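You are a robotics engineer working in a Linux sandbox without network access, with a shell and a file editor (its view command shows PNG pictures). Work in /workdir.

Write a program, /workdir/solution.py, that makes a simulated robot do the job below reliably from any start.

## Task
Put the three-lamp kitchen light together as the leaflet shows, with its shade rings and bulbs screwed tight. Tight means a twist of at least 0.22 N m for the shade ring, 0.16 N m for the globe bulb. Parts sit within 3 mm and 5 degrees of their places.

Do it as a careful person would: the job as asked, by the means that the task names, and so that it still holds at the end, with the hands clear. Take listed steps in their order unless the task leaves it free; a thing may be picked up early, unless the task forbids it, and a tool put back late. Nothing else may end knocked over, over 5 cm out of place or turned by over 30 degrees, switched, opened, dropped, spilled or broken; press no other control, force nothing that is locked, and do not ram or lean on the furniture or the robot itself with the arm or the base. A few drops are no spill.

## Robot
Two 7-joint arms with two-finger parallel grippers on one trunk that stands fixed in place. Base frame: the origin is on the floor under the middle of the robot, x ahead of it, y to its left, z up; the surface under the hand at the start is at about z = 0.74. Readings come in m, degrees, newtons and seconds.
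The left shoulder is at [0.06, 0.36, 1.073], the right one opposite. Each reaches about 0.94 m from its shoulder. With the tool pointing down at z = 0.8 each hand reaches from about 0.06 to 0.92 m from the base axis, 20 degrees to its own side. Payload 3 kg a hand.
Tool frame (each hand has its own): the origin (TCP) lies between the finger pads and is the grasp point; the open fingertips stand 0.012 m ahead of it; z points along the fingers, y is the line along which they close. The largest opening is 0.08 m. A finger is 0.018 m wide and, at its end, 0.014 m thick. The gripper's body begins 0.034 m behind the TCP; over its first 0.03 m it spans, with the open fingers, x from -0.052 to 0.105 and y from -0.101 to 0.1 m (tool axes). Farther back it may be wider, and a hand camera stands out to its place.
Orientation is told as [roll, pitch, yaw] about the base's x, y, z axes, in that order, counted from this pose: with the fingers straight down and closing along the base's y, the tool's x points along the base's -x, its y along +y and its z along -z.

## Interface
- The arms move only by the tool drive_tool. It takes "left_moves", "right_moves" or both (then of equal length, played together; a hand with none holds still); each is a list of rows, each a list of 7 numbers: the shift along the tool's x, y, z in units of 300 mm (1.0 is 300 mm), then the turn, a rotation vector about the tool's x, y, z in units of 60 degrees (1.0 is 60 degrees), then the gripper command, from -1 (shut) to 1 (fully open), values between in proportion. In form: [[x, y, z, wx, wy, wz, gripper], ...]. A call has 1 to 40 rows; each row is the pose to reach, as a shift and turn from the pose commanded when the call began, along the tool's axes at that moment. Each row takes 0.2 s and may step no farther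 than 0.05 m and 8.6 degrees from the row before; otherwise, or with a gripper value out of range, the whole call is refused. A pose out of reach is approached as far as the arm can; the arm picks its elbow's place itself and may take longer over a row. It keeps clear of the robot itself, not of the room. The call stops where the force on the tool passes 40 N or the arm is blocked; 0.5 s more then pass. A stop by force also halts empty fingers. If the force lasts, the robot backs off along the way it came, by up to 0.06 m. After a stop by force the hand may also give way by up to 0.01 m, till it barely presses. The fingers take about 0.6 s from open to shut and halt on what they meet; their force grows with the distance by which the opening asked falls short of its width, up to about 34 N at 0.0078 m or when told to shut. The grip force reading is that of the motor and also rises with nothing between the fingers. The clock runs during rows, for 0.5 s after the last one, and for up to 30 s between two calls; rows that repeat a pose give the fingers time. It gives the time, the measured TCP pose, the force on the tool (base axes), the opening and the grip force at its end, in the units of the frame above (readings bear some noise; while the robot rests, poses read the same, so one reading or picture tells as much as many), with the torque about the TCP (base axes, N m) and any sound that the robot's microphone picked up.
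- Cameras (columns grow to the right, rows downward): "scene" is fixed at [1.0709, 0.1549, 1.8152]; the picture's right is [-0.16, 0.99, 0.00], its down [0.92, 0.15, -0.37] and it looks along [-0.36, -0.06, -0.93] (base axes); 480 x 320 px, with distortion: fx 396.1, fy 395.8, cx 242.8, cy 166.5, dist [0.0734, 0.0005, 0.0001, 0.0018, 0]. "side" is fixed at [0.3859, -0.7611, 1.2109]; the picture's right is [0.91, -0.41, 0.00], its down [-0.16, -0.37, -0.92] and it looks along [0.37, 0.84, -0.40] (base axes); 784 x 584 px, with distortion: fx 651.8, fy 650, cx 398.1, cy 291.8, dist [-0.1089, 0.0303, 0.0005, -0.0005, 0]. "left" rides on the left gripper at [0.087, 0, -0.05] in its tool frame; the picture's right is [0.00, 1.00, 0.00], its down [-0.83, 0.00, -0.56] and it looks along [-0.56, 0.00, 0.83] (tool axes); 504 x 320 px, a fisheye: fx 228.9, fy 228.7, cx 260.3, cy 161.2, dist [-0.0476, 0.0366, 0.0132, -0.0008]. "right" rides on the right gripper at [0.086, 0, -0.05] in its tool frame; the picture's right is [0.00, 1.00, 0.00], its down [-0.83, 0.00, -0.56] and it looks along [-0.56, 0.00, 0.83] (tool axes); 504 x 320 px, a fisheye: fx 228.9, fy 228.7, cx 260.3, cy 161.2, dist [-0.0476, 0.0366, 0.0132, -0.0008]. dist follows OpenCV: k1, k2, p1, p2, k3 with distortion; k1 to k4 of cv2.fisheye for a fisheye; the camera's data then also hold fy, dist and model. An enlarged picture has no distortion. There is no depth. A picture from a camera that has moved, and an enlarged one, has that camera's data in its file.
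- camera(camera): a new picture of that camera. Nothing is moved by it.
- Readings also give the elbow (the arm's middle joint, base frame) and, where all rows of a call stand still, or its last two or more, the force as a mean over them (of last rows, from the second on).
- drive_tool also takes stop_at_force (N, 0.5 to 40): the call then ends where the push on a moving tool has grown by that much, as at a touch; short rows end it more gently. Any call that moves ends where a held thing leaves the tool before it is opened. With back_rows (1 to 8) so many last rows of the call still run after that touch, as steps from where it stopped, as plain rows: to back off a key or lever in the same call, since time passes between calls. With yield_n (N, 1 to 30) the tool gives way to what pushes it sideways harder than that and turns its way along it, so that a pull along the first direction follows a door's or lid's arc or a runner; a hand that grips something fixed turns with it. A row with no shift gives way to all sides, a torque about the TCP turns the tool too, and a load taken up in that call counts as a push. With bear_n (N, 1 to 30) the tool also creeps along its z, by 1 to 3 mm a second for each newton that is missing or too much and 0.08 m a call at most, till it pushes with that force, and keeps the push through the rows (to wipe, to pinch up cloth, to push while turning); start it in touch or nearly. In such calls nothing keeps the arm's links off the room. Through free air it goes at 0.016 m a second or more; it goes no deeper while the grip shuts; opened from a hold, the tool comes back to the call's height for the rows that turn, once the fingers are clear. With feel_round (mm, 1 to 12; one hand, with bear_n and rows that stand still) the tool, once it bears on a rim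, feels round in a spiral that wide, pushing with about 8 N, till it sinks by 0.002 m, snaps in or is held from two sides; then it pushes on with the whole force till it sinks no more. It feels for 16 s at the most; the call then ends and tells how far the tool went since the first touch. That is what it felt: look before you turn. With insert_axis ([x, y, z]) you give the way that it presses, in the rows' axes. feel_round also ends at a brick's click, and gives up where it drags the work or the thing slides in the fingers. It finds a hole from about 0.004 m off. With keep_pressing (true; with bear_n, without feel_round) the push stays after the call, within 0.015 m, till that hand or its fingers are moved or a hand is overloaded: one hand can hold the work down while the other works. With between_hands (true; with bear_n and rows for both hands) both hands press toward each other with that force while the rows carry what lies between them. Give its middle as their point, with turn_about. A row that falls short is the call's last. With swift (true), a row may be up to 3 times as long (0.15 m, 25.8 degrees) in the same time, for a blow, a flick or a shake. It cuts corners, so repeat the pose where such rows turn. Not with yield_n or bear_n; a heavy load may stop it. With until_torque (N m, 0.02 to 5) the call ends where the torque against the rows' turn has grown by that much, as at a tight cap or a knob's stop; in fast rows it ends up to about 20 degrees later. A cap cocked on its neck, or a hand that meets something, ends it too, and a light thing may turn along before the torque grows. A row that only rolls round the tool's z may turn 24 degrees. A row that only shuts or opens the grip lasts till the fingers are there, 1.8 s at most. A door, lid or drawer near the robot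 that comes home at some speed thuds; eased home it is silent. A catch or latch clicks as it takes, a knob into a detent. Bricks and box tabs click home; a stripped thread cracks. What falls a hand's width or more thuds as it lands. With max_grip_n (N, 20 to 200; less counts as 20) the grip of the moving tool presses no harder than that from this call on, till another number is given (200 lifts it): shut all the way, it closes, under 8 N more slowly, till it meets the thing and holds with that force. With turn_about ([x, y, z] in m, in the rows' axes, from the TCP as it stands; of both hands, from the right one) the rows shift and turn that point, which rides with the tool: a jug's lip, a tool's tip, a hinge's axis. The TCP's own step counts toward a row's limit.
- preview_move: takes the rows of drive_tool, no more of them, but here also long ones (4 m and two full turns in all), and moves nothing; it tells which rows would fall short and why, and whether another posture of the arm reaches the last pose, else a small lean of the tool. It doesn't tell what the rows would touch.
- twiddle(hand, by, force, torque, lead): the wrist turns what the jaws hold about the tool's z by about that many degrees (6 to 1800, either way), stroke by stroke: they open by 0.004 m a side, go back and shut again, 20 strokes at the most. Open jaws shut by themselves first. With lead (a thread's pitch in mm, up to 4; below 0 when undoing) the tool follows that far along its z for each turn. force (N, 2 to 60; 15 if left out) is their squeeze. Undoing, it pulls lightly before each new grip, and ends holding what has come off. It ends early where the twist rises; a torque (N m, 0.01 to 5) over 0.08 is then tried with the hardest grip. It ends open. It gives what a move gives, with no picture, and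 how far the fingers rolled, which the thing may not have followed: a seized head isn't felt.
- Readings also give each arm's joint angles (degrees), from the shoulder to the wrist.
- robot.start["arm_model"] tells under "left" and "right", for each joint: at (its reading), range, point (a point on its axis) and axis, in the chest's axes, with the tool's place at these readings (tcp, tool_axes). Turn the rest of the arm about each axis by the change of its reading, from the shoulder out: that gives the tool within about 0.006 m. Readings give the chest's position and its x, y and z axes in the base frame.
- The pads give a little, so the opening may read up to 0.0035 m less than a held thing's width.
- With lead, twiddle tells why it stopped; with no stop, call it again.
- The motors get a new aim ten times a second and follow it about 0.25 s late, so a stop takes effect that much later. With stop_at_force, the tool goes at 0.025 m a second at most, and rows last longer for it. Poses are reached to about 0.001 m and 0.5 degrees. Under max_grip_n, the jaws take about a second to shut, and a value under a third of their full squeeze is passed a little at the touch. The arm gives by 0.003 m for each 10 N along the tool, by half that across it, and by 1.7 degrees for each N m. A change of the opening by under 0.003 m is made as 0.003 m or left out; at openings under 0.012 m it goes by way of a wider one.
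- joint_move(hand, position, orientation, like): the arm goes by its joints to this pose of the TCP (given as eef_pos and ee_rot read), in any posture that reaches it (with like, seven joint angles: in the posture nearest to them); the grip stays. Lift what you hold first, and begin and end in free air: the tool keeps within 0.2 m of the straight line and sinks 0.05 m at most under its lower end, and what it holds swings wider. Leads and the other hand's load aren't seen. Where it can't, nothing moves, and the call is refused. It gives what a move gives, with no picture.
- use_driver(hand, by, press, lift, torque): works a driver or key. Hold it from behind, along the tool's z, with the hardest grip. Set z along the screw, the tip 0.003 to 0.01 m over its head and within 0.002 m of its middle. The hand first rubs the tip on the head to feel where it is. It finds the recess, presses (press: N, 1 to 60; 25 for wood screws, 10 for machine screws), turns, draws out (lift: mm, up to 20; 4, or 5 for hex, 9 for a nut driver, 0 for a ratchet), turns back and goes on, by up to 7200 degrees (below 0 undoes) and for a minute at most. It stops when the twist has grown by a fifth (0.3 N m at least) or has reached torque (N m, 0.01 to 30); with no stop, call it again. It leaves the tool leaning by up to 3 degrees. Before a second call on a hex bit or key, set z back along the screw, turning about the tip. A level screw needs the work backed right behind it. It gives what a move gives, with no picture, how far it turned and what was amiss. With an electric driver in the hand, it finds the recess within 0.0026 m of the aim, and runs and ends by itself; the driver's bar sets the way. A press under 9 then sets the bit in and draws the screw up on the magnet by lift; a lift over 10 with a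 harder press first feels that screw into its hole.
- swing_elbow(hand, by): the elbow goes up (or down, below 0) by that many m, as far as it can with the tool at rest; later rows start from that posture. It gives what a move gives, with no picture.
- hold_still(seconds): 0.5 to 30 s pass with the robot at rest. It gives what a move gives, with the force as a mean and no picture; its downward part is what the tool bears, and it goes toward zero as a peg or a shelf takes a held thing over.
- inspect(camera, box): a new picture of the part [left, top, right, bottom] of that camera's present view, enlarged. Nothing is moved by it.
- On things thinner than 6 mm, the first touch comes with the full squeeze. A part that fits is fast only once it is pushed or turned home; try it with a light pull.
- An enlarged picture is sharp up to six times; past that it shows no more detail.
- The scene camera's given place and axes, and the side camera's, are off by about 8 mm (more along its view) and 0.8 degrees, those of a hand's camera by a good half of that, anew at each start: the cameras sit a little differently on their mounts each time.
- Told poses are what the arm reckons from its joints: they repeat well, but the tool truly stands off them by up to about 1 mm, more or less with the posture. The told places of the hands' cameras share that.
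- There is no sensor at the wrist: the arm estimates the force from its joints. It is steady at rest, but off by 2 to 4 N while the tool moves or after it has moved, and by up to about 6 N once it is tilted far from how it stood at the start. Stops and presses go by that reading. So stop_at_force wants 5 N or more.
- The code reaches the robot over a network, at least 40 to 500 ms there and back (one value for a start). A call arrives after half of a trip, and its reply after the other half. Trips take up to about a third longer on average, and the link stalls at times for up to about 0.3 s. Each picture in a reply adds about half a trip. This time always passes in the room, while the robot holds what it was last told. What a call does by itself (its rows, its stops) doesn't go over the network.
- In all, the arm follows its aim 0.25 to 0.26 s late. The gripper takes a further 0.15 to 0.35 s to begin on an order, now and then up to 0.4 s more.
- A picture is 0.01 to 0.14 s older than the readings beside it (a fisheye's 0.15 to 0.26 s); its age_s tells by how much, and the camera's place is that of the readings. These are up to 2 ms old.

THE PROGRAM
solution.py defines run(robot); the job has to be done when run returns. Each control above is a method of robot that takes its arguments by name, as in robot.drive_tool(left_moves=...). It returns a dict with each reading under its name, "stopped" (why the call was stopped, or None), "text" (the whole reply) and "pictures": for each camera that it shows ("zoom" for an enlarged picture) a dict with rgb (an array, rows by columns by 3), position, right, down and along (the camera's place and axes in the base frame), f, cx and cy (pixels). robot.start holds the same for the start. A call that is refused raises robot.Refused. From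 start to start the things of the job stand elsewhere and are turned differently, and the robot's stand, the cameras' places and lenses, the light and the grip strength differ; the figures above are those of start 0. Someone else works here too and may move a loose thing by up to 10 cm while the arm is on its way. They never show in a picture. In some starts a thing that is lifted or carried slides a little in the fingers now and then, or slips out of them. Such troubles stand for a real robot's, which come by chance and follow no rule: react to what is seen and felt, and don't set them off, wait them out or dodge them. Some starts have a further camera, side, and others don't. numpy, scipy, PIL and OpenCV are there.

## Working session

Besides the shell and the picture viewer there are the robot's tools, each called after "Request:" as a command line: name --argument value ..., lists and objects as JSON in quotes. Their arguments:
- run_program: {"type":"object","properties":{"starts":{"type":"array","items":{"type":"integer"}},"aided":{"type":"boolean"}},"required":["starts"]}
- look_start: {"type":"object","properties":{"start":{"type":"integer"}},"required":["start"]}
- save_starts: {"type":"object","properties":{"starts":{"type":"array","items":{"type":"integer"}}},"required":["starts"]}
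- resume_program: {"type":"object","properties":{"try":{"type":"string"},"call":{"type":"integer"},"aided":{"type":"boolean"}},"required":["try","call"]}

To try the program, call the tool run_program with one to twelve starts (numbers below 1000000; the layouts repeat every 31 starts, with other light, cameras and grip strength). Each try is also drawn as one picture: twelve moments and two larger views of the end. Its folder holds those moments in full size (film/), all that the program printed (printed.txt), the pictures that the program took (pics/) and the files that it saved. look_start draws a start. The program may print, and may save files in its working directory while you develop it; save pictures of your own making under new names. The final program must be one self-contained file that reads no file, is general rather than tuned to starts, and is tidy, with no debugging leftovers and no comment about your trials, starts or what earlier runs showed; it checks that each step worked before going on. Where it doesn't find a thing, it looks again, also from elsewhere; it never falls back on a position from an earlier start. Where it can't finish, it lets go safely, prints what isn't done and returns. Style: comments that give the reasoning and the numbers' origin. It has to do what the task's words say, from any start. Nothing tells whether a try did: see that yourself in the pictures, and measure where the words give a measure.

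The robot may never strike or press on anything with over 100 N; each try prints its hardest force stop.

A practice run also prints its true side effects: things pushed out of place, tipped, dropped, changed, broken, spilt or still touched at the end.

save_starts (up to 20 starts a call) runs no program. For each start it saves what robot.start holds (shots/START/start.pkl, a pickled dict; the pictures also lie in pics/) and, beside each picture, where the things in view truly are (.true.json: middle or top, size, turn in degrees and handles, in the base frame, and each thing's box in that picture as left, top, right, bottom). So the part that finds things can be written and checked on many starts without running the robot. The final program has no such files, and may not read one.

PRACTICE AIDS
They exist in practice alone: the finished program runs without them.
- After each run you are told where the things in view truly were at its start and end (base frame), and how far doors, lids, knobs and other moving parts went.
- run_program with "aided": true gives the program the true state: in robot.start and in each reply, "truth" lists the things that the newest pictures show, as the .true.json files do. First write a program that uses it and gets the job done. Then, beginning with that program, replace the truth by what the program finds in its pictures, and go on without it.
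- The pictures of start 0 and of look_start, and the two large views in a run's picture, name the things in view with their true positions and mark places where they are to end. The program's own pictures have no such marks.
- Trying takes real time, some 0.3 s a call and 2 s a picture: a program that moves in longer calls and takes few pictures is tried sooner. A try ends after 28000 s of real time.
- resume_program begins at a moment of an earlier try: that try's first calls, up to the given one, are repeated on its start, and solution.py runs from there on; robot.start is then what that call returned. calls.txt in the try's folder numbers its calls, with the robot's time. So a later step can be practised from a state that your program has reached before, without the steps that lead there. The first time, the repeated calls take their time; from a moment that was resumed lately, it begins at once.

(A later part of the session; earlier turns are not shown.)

```bash
cd /workdir && wc -l src/*.py && cat src/a_head.py src/b_see.py
```

```text
   42 src/a_head.py
  167 src/b_see.py
   82 src/c_find.py
  211 src/d_arm.py
  117 src/e_plan.py
  353 src/f_job.py
  972 total
"""Assemble the three-lamp kitchen light: sleeves, shades, shade rings, bulbs."""
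import itertools
from collections import namedtuple

import cv2
import numpy as np
from scipy.ndimage import gaussian_filter1d, maximum_filter
from scipy.optimize import least_squares, linear_sum_assignment
from scipy.spatial.transform import Rotation

X, Y, Z = np.eye(3)
MM = 0.001
TABLE = 0.74
SOCKET_TOP = TABLE + 0.105


def unit(v):
    return v / np.maximum(np.linalg.norm(v, axis=-1, keepdims=True), 1e-12)


def turn(vector):
    """Rotation matrix of a rotation vector in degrees."""
    return Rotation.from_rotvec(vector, degrees=True).as_matrix()


def spin_between(a, b):
    """The rotation vector, in degrees and in the axes of a, that turns a into b."""
    return Rotation.from_matrix(a.T @ b).as_rotvec(degrees=True)


def at(place, z):
    return np.array([place[0], place[1], z], float)


def apart(a, b):
    """Distance seen from above."""
    return np.linalg.norm(np.asarray(a)[..., :2] - np.asarray(b)[..., :2], axis=-1)


def angle(a, b):
    return np.degrees(np.arccos(np.clip(a @ b, -1, 1)))


# ---------------------------------------------------------------- seeing

# All parts are turned about an axis. An outline is given in mm from the part's foot:
# circles as (radius, height, the way its end face looks, whether it is an outer edge),
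# walls as (radius, height, radius, height), and a ball as (radius, height).
Shape = namedtuple("Shape", "circles walls ball")
SHAPES = {
    "socket": Shape([(15.4, 0, 1, False), (18.0, 0, 1, False)], [], None),
    "sleeve": Shape([(23.9, 35, 1, True), (21.1, 35, 1, False), (23.9, 0, -1, True), (21.1, 0, -1, False)],
                    [(23.9, 0, 23.9, 35)], None),
    "ring": Shape([(26.9, 16, 1, True), (21.0, 16, 1, False), (26.9, 0, -1, True), (21.0, 0, -1, False)],
                  [(26.9, 0, 26.9, 16)], None),
    "shade": Shape([(72.0, 34, 1, True), (70.6, 34, 1, False), (20.6, 2, 1, False)], [], None),
    "bulb": Shape([(13.0, 5, -1, True), (19.3, 39.3, 0, True)],
                  [(12.8, 6, 12.8, 22), (13.5, 25, 18.8, 39)], (23.5, 53.5)),
}


def outline(shape, foot, axis, eye):
    """Points on the edges of a part that face the eye, and for each a direction across the edge."""
    height = (eye - foot) @ axis
    toward = unit(eye - foot - height * axis + 1e-9 * X)
    off, aside = (eye - foot) @ toward, np.cross(axis, toward)

    def radial(a):
        return np.outer(np.cos(a), toward) + np.outer(np.sin(a), aside)

    around = (np.arange(48) + 0.5) * np.pi / 24
    points, across = [], []
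    for r, z, end, outer in shape.circles:
        out = radial(around)
        p = foot + (r * out + z * axis) * MM
        seen = (end * (height - z * MM) > 0) | (outer & (off * np.cos(around) > r * MM))
        points.append(p[seen])
        across.append(unit(np.cross(np.cross(axis, out), p - eye))[seen])
    for r0, z0, r1, z1 in shape.walls:
        slope = (r1 - r0) / (z1 - z0)
        cosine = (r0 * MM + slope * (height - z0 * MM)) / max(off, 1e-6)
        if abs(cosine) < 1:
            for out in radial(np.arccos(cosine) * np.array([1, -1])):
                t = np.linspace(0.1, 0.9, int((z1 - z0) / 3))[:, None]
                points.append(foot + ((r0 + t * (r1 - r0)) * out + (z0 + t * (z1 - z0)) * axis) * MM)
                across.append(np.tile(unit(out - slope * axis), (len(t), 1)))
    points, across = np.vstack(points), np.vstack(across)
    if shape.ball:
        r, middle = shape.ball[0] * MM, foot + shape.ball[1] * MM * axis
        rays = unit(points - eye)
        hidden = ((np.linalg.norm(np.cross(middle - eye, rays), axis=1) < r)
                  & ((points - middle) @ unit(eye - middle) < 0))
        sine, sight = r / np.linalg.norm(eye - middle), unit(eye - middle)
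        out = sine * sight + np.sqrt(1 - sine ** 2) * (
            np.outer(np.cos(around), np.cross(aside, sight)) + np.outer(np.sin(around), aside))
        out = out[out @ axis > -0.55]  # below that the neck begins
        points, across = np.vstack([points[~hidden], middle + r * out]), np.vstack([across[~hidden], out])
    return points, across


class View:
    """A picture together with the place and axes (right, down, along) of its camera."""

    def __init__(self, picture, eye=None, axes=None):
        self.lens = picture
        self.eye = np.array(picture["position"]) if eye is None else eye
        self.axes = np.array([picture[k] for k in ("right", "down", "along")]) if axes is None else axes
        # On a log scale, light and colour cast only add a constant; the 20 keeps grain in black low.
        self.log = cv2.GaussianBlur(np.log(picture["rgb"].astype(np.float32) + 20), (0, 0), 0.8)
        self.slope = [cv2.Sobel(self.log, -1, *d, scale=1 / 8) for d in ((1, 0), (0, 1))]

    def project(self, points):
        x, y, z = np.moveaxis((points - self.eye) @ self.axes.T, -1, 0)
        lens = self.lens
        if lens.get("model") == "fisheye":
            r = np.hypot(x, y) + 1e-12
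            t = np.minimum(np.arctan2(r, z), 1.5)
            gain = t * (1 + sum(k * t ** (2 * i + 2) for i, k in enumerate(lens["dist"]))) / r
            x, y = x * gain, y * gain
        else:
            x, y = x / np.maximum(z, 1e-3), y / np.maximum(z, 1e-3)
            if lens.get("model") == "radial":
                k1, k2, p1, p2, k3 = lens["dist"]
                rr = np.minimum(x * x + y * y, 2)
                gain = 1 + k1 * rr + k2 * rr ** 2 + k3 * rr ** 3
                x, y = (x * gain + 2 * p1 * x * y + p2 * (rr + 2 * x * x),
                        y * gain + 2 * p2 * x * y + p1 * (rr + 2 * y * y))
        return np.stack([lens["cx"] + lens["f"] * x, lens["cy"] + lens.get("fy", lens["f"]) * y], -1)

    @staticmethod
    def sample(image, pixels, outside=0):
        pixels = pixels.astype(np.float32)
        return cv2.remap(image, pixels[..., 0], pixels[..., 1], cv2.INTER_LINEAR, borderValue=(outside,) * 3)

    def shows(self, pixels):
        return np.all((pixels > 2) & (pixels < np.array(self.log.shape[1::-1]) - 3), axis=-1)

    def edges(self, pixels, normals, reach):
        """Strength (0 to 1) of edges square to each normal, at whole pixel steps along it."""
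        line = pixels[:, None] + normals[:, None] * np.arange(-reach, reach + 1)[:, None]
        gx, gy = (self.sample(s, line) for s in self.slope)
        nx, ny = normals.T[:, :, None, None]
        g = np.maximum(np.linalg.norm(gx * nx + gy * ny, axis=2) - np.linalg.norm(gx * ny - gy * nx, axis=2), 0)
        return g / (g + 0.04)


Fit = namedtuple("Fit", "foot axis support pixels")


def fit(view, kind, foot, axis=Z, shifts=(), turns=(), pivot=None):
    """Lay a part's outline on the edges of a picture.

    The part may shift by up to each of `shifts` (vectors, m) and turn about `pivot` by up to each of
    `turns` (rotation vectors, degrees). The whole range is searched before refining, since rims lie
    only 2 to 3 mm apart. `support` is the share of the outline that then lies on an edge.
    """
    foot, axis = np.array(foot, float), np.array(axis, float)
    pivot = foot if pivot is None else pivot
    shift = np.array([*shifts, *[0 * Z] * len(turns)], float)
    spin = np.array([*[0 * Z] * len(shifts), *turns], float)
    total = np.zeros(len(shift))
    for span in (1, 0.4, 0, 0, 0):
        points, across = outline(SHAPES[kind], foot, axis, view.eye)
        pixels = view.project(points)
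        inside = view.shows(pixels)
        if inside.mean() < 0.5:
            return Fit(foot, axis, 0.0, pixels[:0])
        points, across, pixels = points[inside], across[inside], pixels[inside]
        normals = view.project(points + MM * across) - pixels
        scale = np.linalg.norm(normals, axis=1)  # pixels per mm
        normals /= scale[:, None]
        motion = shift[:, None] + np.cross(np.radians(spin)[:, None], points - pivot)
        effect = (motion * across).sum(2) * scale / MM  # pixels across each edge, per freedom
        if span:
            size = span * np.sqrt((effect ** 2).mean(1))
            step = 1.0
            while np.prod(2 * np.round(size / step) + 1) > 12000:
                step *= 1.15
            tries = np.array(list(itertools.product(
                *[np.linspace(-span, span, 2 * n + 1) if n else [0] for n in np.round(size / step).astype(int)])))
            reach = int(min(span * np.abs(effect).sum(0).max(), 150)) + 3
            strength = gaussian_filter1d(view.edges(pixels, normals, reach), step / 2, axis=1)
            index = np.clip(np.rint(tries @ effect) + reach, 0, 2 * reach).astype(int)
            score = strength[np.arange(len(points)), index].mean(1) - 0.01 * ((tries + total) ** 2).sum(1)
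            move = tries[score.argmax()]
        else:
            strength = view.edges(pixels, normals, 4)
            rows, k = np.arange(len(points)), strength[:, 1:-1].argmax(1) + 1
            before, peak, after = (strength[rows, k + d] for d in (-1, 0, 1))
            found = (peak > 0.3) & (peak >= before) & (peak >= after)
            offset = k - 4 + np.clip(0.5 * (after - before) / np.maximum(2 * peak - before - after, 1e-6), -1, 1)
            slack = np.maximum(0.25 * scale, 0.6)  # the parts are made of flat facets, 0.2 mm off round
            weight = found * peak / (1 + (offset / slack) ** 2) / slack ** 2
            move = np.linalg.solve((effect * weight) @ effect.T + np.eye(len(shift)),
                                   (effect * weight) @ offset - total)
        total += move
        rotation = turn(move @ spin)
        foot, axis = pivot + rotation @ (foot - pivot) + move @ shift, rotation @ axis
    good = found & (np.abs(offset - move @ effect) < 1.5 * slack)
    return Fit(foot, axis, good.mean(), (pixels + normals * offset[:, None])[good])


def search(view, kind, foot, doubt, depth=0.0):
    """Fit an upright part whose place is known to `doubt`, and its range from the camera to `depth`."""
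    steps = np.arange(-int(doubt / 0.0125), int(doubt / 0.0125) + 1) * 0.012
    shifts = [min(doubt, 0.01) * X, min(doubt, 0.01) * Y] + [depth * unit(view.eye - foot)] * (depth > 0)
    return max((fit(view, kind, foot + [dx, dy, 0], shifts=shifts) for dx in steps for dy in steps),
               key=lambda result: result.support)
```

```bash
cd /workdir && cat src/c_find.py src/d_arm.py
```

```text
CELL = 0.002  # of the map of the table; it covers all that the arms reach
GRID = np.stack(np.meshgrid(np.arange(0.48, 1.04, CELL), np.arange(-0.62, 0.72, CELL), indexing="ij"), -1)

# What colour a part shows in level bands round its axis: (colour, height, radii, weight), in mm.
BANDS = {
    "sleeve": [("brass", 35, 10, 23, 0.6), ("brass", 2, 17, 23, 0.4), ("brass", 17, 40, 50, -1)],
    "ring": [("dark", 16, 20, 27, 0.6), ("dark", 1, 20, 27, 0.4), ("dark", 8, 37, 46, -1), ("dark", 8, 0, 7, -0.1)],
    "shade": [("white", 34, 45, 70, 1), ("white", 2, 0, 17, -0.3), ("white", 34, 76, 90, -0.7)],
    "bulb": [("white", 53, 0, 22, 1), ("white", 53, 28, 38, -0.7)],
}


def ramp(value, low, high):
    return np.clip((value - low) / (high - low), 0, 1)


class Map:
    """A wide picture, sorted into colours and laid flat at any height.

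    Colours are taken against the wood, which fills most of the view, so that the light drops out.
    Against it brass has 0.5 less blue on the log scale, white 0.35 more, and black is 1.0 darker.
    """

    def __init__(self, view):
        self.view, self.pixels = view, {}
        table = view.sample(view.log, self.level(TABLE), np.nan)[(GRID[..., 0] > 0.58) & (GRID[..., 0] < 0.9)]
        change = view.log - np.nanmedian(table, axis=0)
        light, blue = change.mean(2), change[..., 2] - change[..., 0]
        brass = ramp(-blue, 0.15, 0.35)
        self.colours = {
            "brass": brass,
            "dark": ramp(-light, 0.3, 0.7) * (1 - brass),
            "white": ramp(blue, 0.1, 0.25) * ramp(light, -0.3, 0),
            "wood": ramp(-np.abs(blue), -0.22, -0.12) * ramp(light, -0.7, -0.5),
        }

    def level(self, z):
        if z not in self.pixels:
            self.pixels[z] = self.view.project(np.dstack([GRID, np.full(GRID.shape[:2], z)]))
        return self.pixels[z]

    def flat(self, colour, z):
        return self.view.sample(self.colours[colour], self.level(z))

    def parts(self, kind, z):
        """Upright parts with their foot at height z, as (rank, foot); steep views rank higher."""
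        radius = np.hypot(*np.mgrid[-45:46, -45:46]) * CELL / MM
        score = 0
        for colour, height, inner, outer, weight in BANDS[kind]:
            band = ((radius >= inner) & (radius <= outer)).astype(np.float32)
            score = score + weight * cv2.filter2D(self.flat(colour, z + height * MM), -1, band / band.sum())
        score = cv2.GaussianBlur(score, (0, 0), 1)
        found = []
        for cell in map(tuple, np.argwhere((score == maximum_filter(score, 21)) & (score > 0.55))):
            foot = at(GRID[cell], z)
            slant = angle(unit(self.view.eye - foot), Z)
            if slant < 55:  # flatter views smear the parts into each other
                found.append((score[cell] - slant / 300, foot))
        return found

    def front(self):
        """The x of the table's near edge."""
        wood = self.flat("wood", TABLE)[:, np.abs(GRID[0, :, 1] - self.view.eye[1]) < 0.2]
        return GRID[np.argmax(wood.mean(1) > 0.6), 0, 0]

    def bar(self):
        """Middle and direction of the bar: a dark field of 460 x 80 mm, 22 mm high."""
        dark = self.flat("dark", TABLE + 0.022)
        rows, columns = dark.shape
        best = (0, None, None)
        for degrees in range(-90, 90, 2):
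            warp = cv2.getRotationMatrix2D((columns / 2, rows / 2), degrees, 1)
            warp[1, 2] += (columns - rows) / 2
            turned = cv2.warpAffine(dark, warp, (columns, columns))
            score = 2.2 * cv2.blur(turned, (231, 41)) - 1.2 * cv2.blur(turned, (251, 61))
            _, peak, _, place = cv2.minMaxLoc(score)
            if peak > best[0]:
                column, row = cv2.invertAffineTransform(warp) @ [*place, 1]
                best = (peak, GRID[0, 0] + CELL * np.array([row, column]), turn(-degrees * Z) @ Y)
        return best[1:] if best[0] > 0.6 else None


# ---------------------------------------------------------------- moving

Pose = namedtuple("Pose", "position rotation")
DOWN = np.diag([-1.0, 1.0, -1.0])  # the tool's axes at roll, pitch and yaw 0
REACH = 0.79  # level distance from the shoulder with the tool upright; the arm is straight at 0.805
TRAVEL = 0.94  # the fingertips clear a standing bulb, and what they hold clears sockets and shades
OVERVIEW = 1.06
TOUCH = 7  # N; the force reading is up to 4 N off in motion


class Setback(Exception):
    """A step did not work; it may be tried again after a new look."""


class Arm:
    """One arm with its gripper and its camera."""

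    def __init__(self, robot, side, readings):
        self.robot, self.side, self.readings = robot, side, readings
        model = robot.start["arm_model"][side]
        self.shoulder = np.array(readings["chest position"]) + np.array(readings["chest axes"]).T @ model["point"][0]
        self.outward = np.sign(self.shoulder[1])
        # The wrist joint turns the hand against the arm's heading; 20 degrees are kept off its stops.
        self.wrist_sign = -np.sign(np.dot(model["axis"][6], model["tool_axes"][2]))
        self.wrist_range = np.sort(self.wrist_sign * np.array(model["range"][6])) + [20, -20]
        self.lens = robot.start["pictures"][side]
        self.mount = self.rotation.T @ (self.lens["position"] - self.position)
        self.mount_axes = np.array([self.lens[k] for k in ("right", "down", "along")]) @ self.rotation
        self.mount_turn = np.zeros(3)
        self.calibrated = False
        self.grip = 1.0
        self.aim = Pose(self.position, self.rotation)  # the commanded pose, from which rows count

    def reading(self, name):
        return np.array(self.readings[f"{self.side}_{name}"])

    @property
    def position(self):
        return self.reading("eef_pos")

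    @property
    def rotation(self):
        return Rotation.from_euler("xyz", self.reading("ee_rot"), degrees=True).as_matrix() @ DOWN

    @property
    def width(self):
        return float(self.reading("gripper_width"))

    @property
    def wrist(self):
        return self.wrist_sign * self.reading("joint angles")[6]

    def heading(self, place):
        return np.degrees(np.arctan2(place[1] - self.shoulder[1], place[0] - self.shoulder[0]))

    def distance(self, place):
        return apart(place, self.shoulder)

    def within_reach(self, place):
        excess = max(self.distance(place) - REACH, 0)
        return place - excess * unit(at(place - self.shoulder, 0))

    def upright(self, place, wrist=0):
        """The pose with the tool straight down at a place and the wrist turned by that much."""
        return Pose(place, turn((self.heading(place) + wrist) * Z) @ DOWN)

    def levelled(self):
        """The tool's axes with any lean taken out."""
        return turn(np.degrees(np.cross(-self.aim.rotation[:, 2], Z))) @ self.aim.rotation

    def drive(self, rows, **options):
        """Play rows of (shift in m, turn in degrees) along the tool's axes; tells why they stopped."""
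        moves = [[*map(float, shift / 0.3), *map(float, spin / 60), float(self.grip)] for shift, spin in rows]
        reply = self.robot.drive_tool(**{f"{self.side}_moves": moves}, **options)
        self.readings.update(reply)
        # The arm stops up to 1 mm from its aim, anew each time, so readings only pull the reckoning part way.
        shift, spin = rows[-1]
        position, rotation = self.aim.position + self.aim.rotation @ shift, self.aim.rotation @ turn(spin)
        slip, twist = self.position - position, spin_between(rotation, self.rotation)
        gain = 1 if reply["stopped"] or np.linalg.norm(slip) > 0.003 or np.linalg.norm(twist) > 2 else 0.35
        self.aim = Pose(position + gain * slip, rotation @ turn(gain * twist))
        return reply["stopped"]

    def follow(self, poses, speed=0.045, **options):
        """Straight lines through the poses, eased at both ends of each; speed is in m a row."""
        last, path = self.aim, []
        for pose in poses:
            shift, spin = pose.position - last.position, spin_between(last.rotation, pose.rotation)
            size = max(np.linalg.norm(shift) / speed, np.linalg.norm(spin) / (speed * 175))
            if size > 0.05:
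                k = np.arange(int(size + 0.7) + 3)
                steps = np.minimum(1, (1 + np.minimum(k, k[::-1])) / 3)
                path += [Pose(last.position + t * shift, last.rotation @ turn(t * spin))
                         for t in np.cumsum(steps) / steps.sum()]
                last = pose
        path.append(poses[-1])
        for first in range(0, len(path), 40):
            base = self.aim
            stopped = self.drive([(base.rotation.T @ (p.position - base.position), spin_between(base.rotation, p.rotation))
                                  for p in path[first:first + 40]], **options)
            if stopped:
                return stopped
        return None

    def go(self, *poses, within=0.003):
        """Move through free air and make sure of the arrival."""
        goal = poses[-1]
        for _ in range(3):
            error = np.linalg.norm(self.position - goal.position)
            if len(poses) == 1 and error < within and np.linalg.norm(spin_between(self.rotation, goal.rotation)) < 1:
                return
            stopped = self.follow(poses)
            if stopped:
                raise Setback(f"the {self.side} arm was stopped: {stopped}")
            poses = [goal]
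        if np.linalg.norm(self.position - goal.position) > max(within, 0.004):
            raise Setback(f"the {self.side} arm does not get to its aim")

    def touch(self, pose):
        """Move slowly until the pose or a touch; tells how much of the way was left."""
        self.follow([pose], stop_at_force=TOUCH)
        return np.linalg.norm(self.position - pose.position)

    def roll(self, degrees, sink=0.0, step=23.5, rest=1, **options):
        """Turn the hand about its axis, clockwise from above, and advance it along the axis."""
        count = int(abs(degrees) / step) + 1
        return self.drive([(sink * t * Z, degrees * t * Z) for t in [*np.arange(1, count + 1) / count, *[1] * rest]],
                          **options)

    def travel(self, pose, height=TRAVEL, **options):
        """Up, across and down to a pose, the way round that the wrist joint allows."""
        yaw = np.degrees(np.arctan2(-pose.rotation[1, 0], -pose.rotation[0, 0]))
        middle = self.wrist_range.mean()
        swing = (yaw - self.heading(pose.position) - middle + 180) % 360 - 180 + middle - self.wrist
        poses = []
        if apart(pose.position, self.position) > 0.003 or abs(swing) > 5:
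            poses.append(Pose(at(self.aim.position, max(height, self.aim.position[2])), self.aim.rotation))
            if abs(swing) > 80:
                self.go(poses.pop())
                self.roll(-swing, rest=0)
            poses.append(Pose(at(pose.position, max(height, pose.position[2])), pose.rotation))
        self.go(*poses, pose, **options)

    def open(self, width):
        self.grip = min(width / 0.04 - 1, 1)
        self.drive([(0 * Z, 0 * Z)])

    def shut(self, force):
        self.grip = -1
        self.drive([(0 * Z, 0 * Z)], max_grip_n=force)

    def park(self):
        """Out of the other arm's way and clear of the table."""
        self.travel(self.upright(np.array([0.47, 0.5 * self.outward, 1.05])), within=0.015)

    def look(self, point=None, radius=None):
        """The camera's whole view, or an enlargement of that radius round a point."""
        rotation = self.rotation
        eye, correction = self.position + rotation @ self.mount, turn(rotation @ self.mount_turn)
        if point is None:
            picture = self.robot.camera(camera=self.side)["pictures"][self.side]
        else:
            whole = View(self.lens, eye, self.mount_axes @ rotation.T @ correction.T)
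            half = np.clip(self.lens["f"] * np.arctan2(radius, np.linalg.norm(point - eye)), 42, 135)
            size = np.array(self.lens["rgb"].shape[1::-1])
            middle = np.clip(whole.project(point), half, size - half)
            box = [int(v) for v in (*(middle - half), *(middle + half))]
            picture = self.robot.inspect(camera=self.side, box=box)["pictures"]["zoom"]
        return View(picture, eye, np.array([picture[k] for k in ("right", "down", "along")]) @ correction.T)

    def calibrate(self, socket):
        """Find how the camera really sits on the hand: seen from all round, a socket must stay put.

        The told mount is some 7 mm off, and a sleeve has 1 mm of play.
        """
        sightings = []
        for wrist, ahead, aside, above in [(0, 0, 0, 0.09), (-70, 0, 0, 0.045), (-70, -0.03, 0, 0.14),
                                           (0, 0, 0.06, 0.06), (0, -0.03, -0.06, 0.05),
                                           (70, 0, 0, 0.045), (70, 0.04, 0, 0.13)]:
            rotation = self.upright(socket, wrist).rotation
            place = self.within_reach(socket + above * Z - rotation @ [ahead, aside, 0])
            self.travel(Pose(place, rotation), height=SOCKET_TOP + 0.04 if sightings else TRAVEL)
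            doubt = 0.024 if sightings else 0.036
            view = self.look(socket, 0.022 + doubt)
            result = search(view, "socket", socket, doubt, depth=0.012)
            if result.support > 0.6:
                sightings.append((result.foot - view.eye, view.eye, self.rotation))
                if len(sightings) == 1:
                    ray = result.foot - view.eye
                    socket = at(result.foot - 0.5 * ray * (result.foot[2] - socket[2]) / ray[2], socket[2])
            elif not sightings:
                break
        if len(sightings) < 5:
            raise Setback(f"the {self.side} camera did not see the socket")

        def misses(x):
            out = [x[3:6] / 5]  # the mount's turn is known to be small
            for ray, eye, rotation in sightings:
                miss = eye + rotation @ x[:3] * MM + turn(rotation @ x[3:6]) @ ray - socket - [*x[6:] * MM, 0]
                out.append((miss - 0.7 * unit(ray) * (miss @ unit(ray))) / MM)  # range is the weaker measure
            return np.concatenate(out)

        solved = least_squares(misses, np.zeros(8), loss="soft_l1", f_scale=0.3)
        solved = least_squares(misses, solved.x, loss="cauchy", f_scale=0.5)
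        if np.sum(np.linalg.norm(solved.fun.reshape(-1, 3)[1:], axis=1) < 0.9) < 5:
            raise Setback(f"the {self.side} camera's views of the socket disagree")
        self.mount = self.mount + solved.x[:3] * MM
        self.mount_turn = self.mount_turn + solved.x[3:6]
        self.calibrated = True
```

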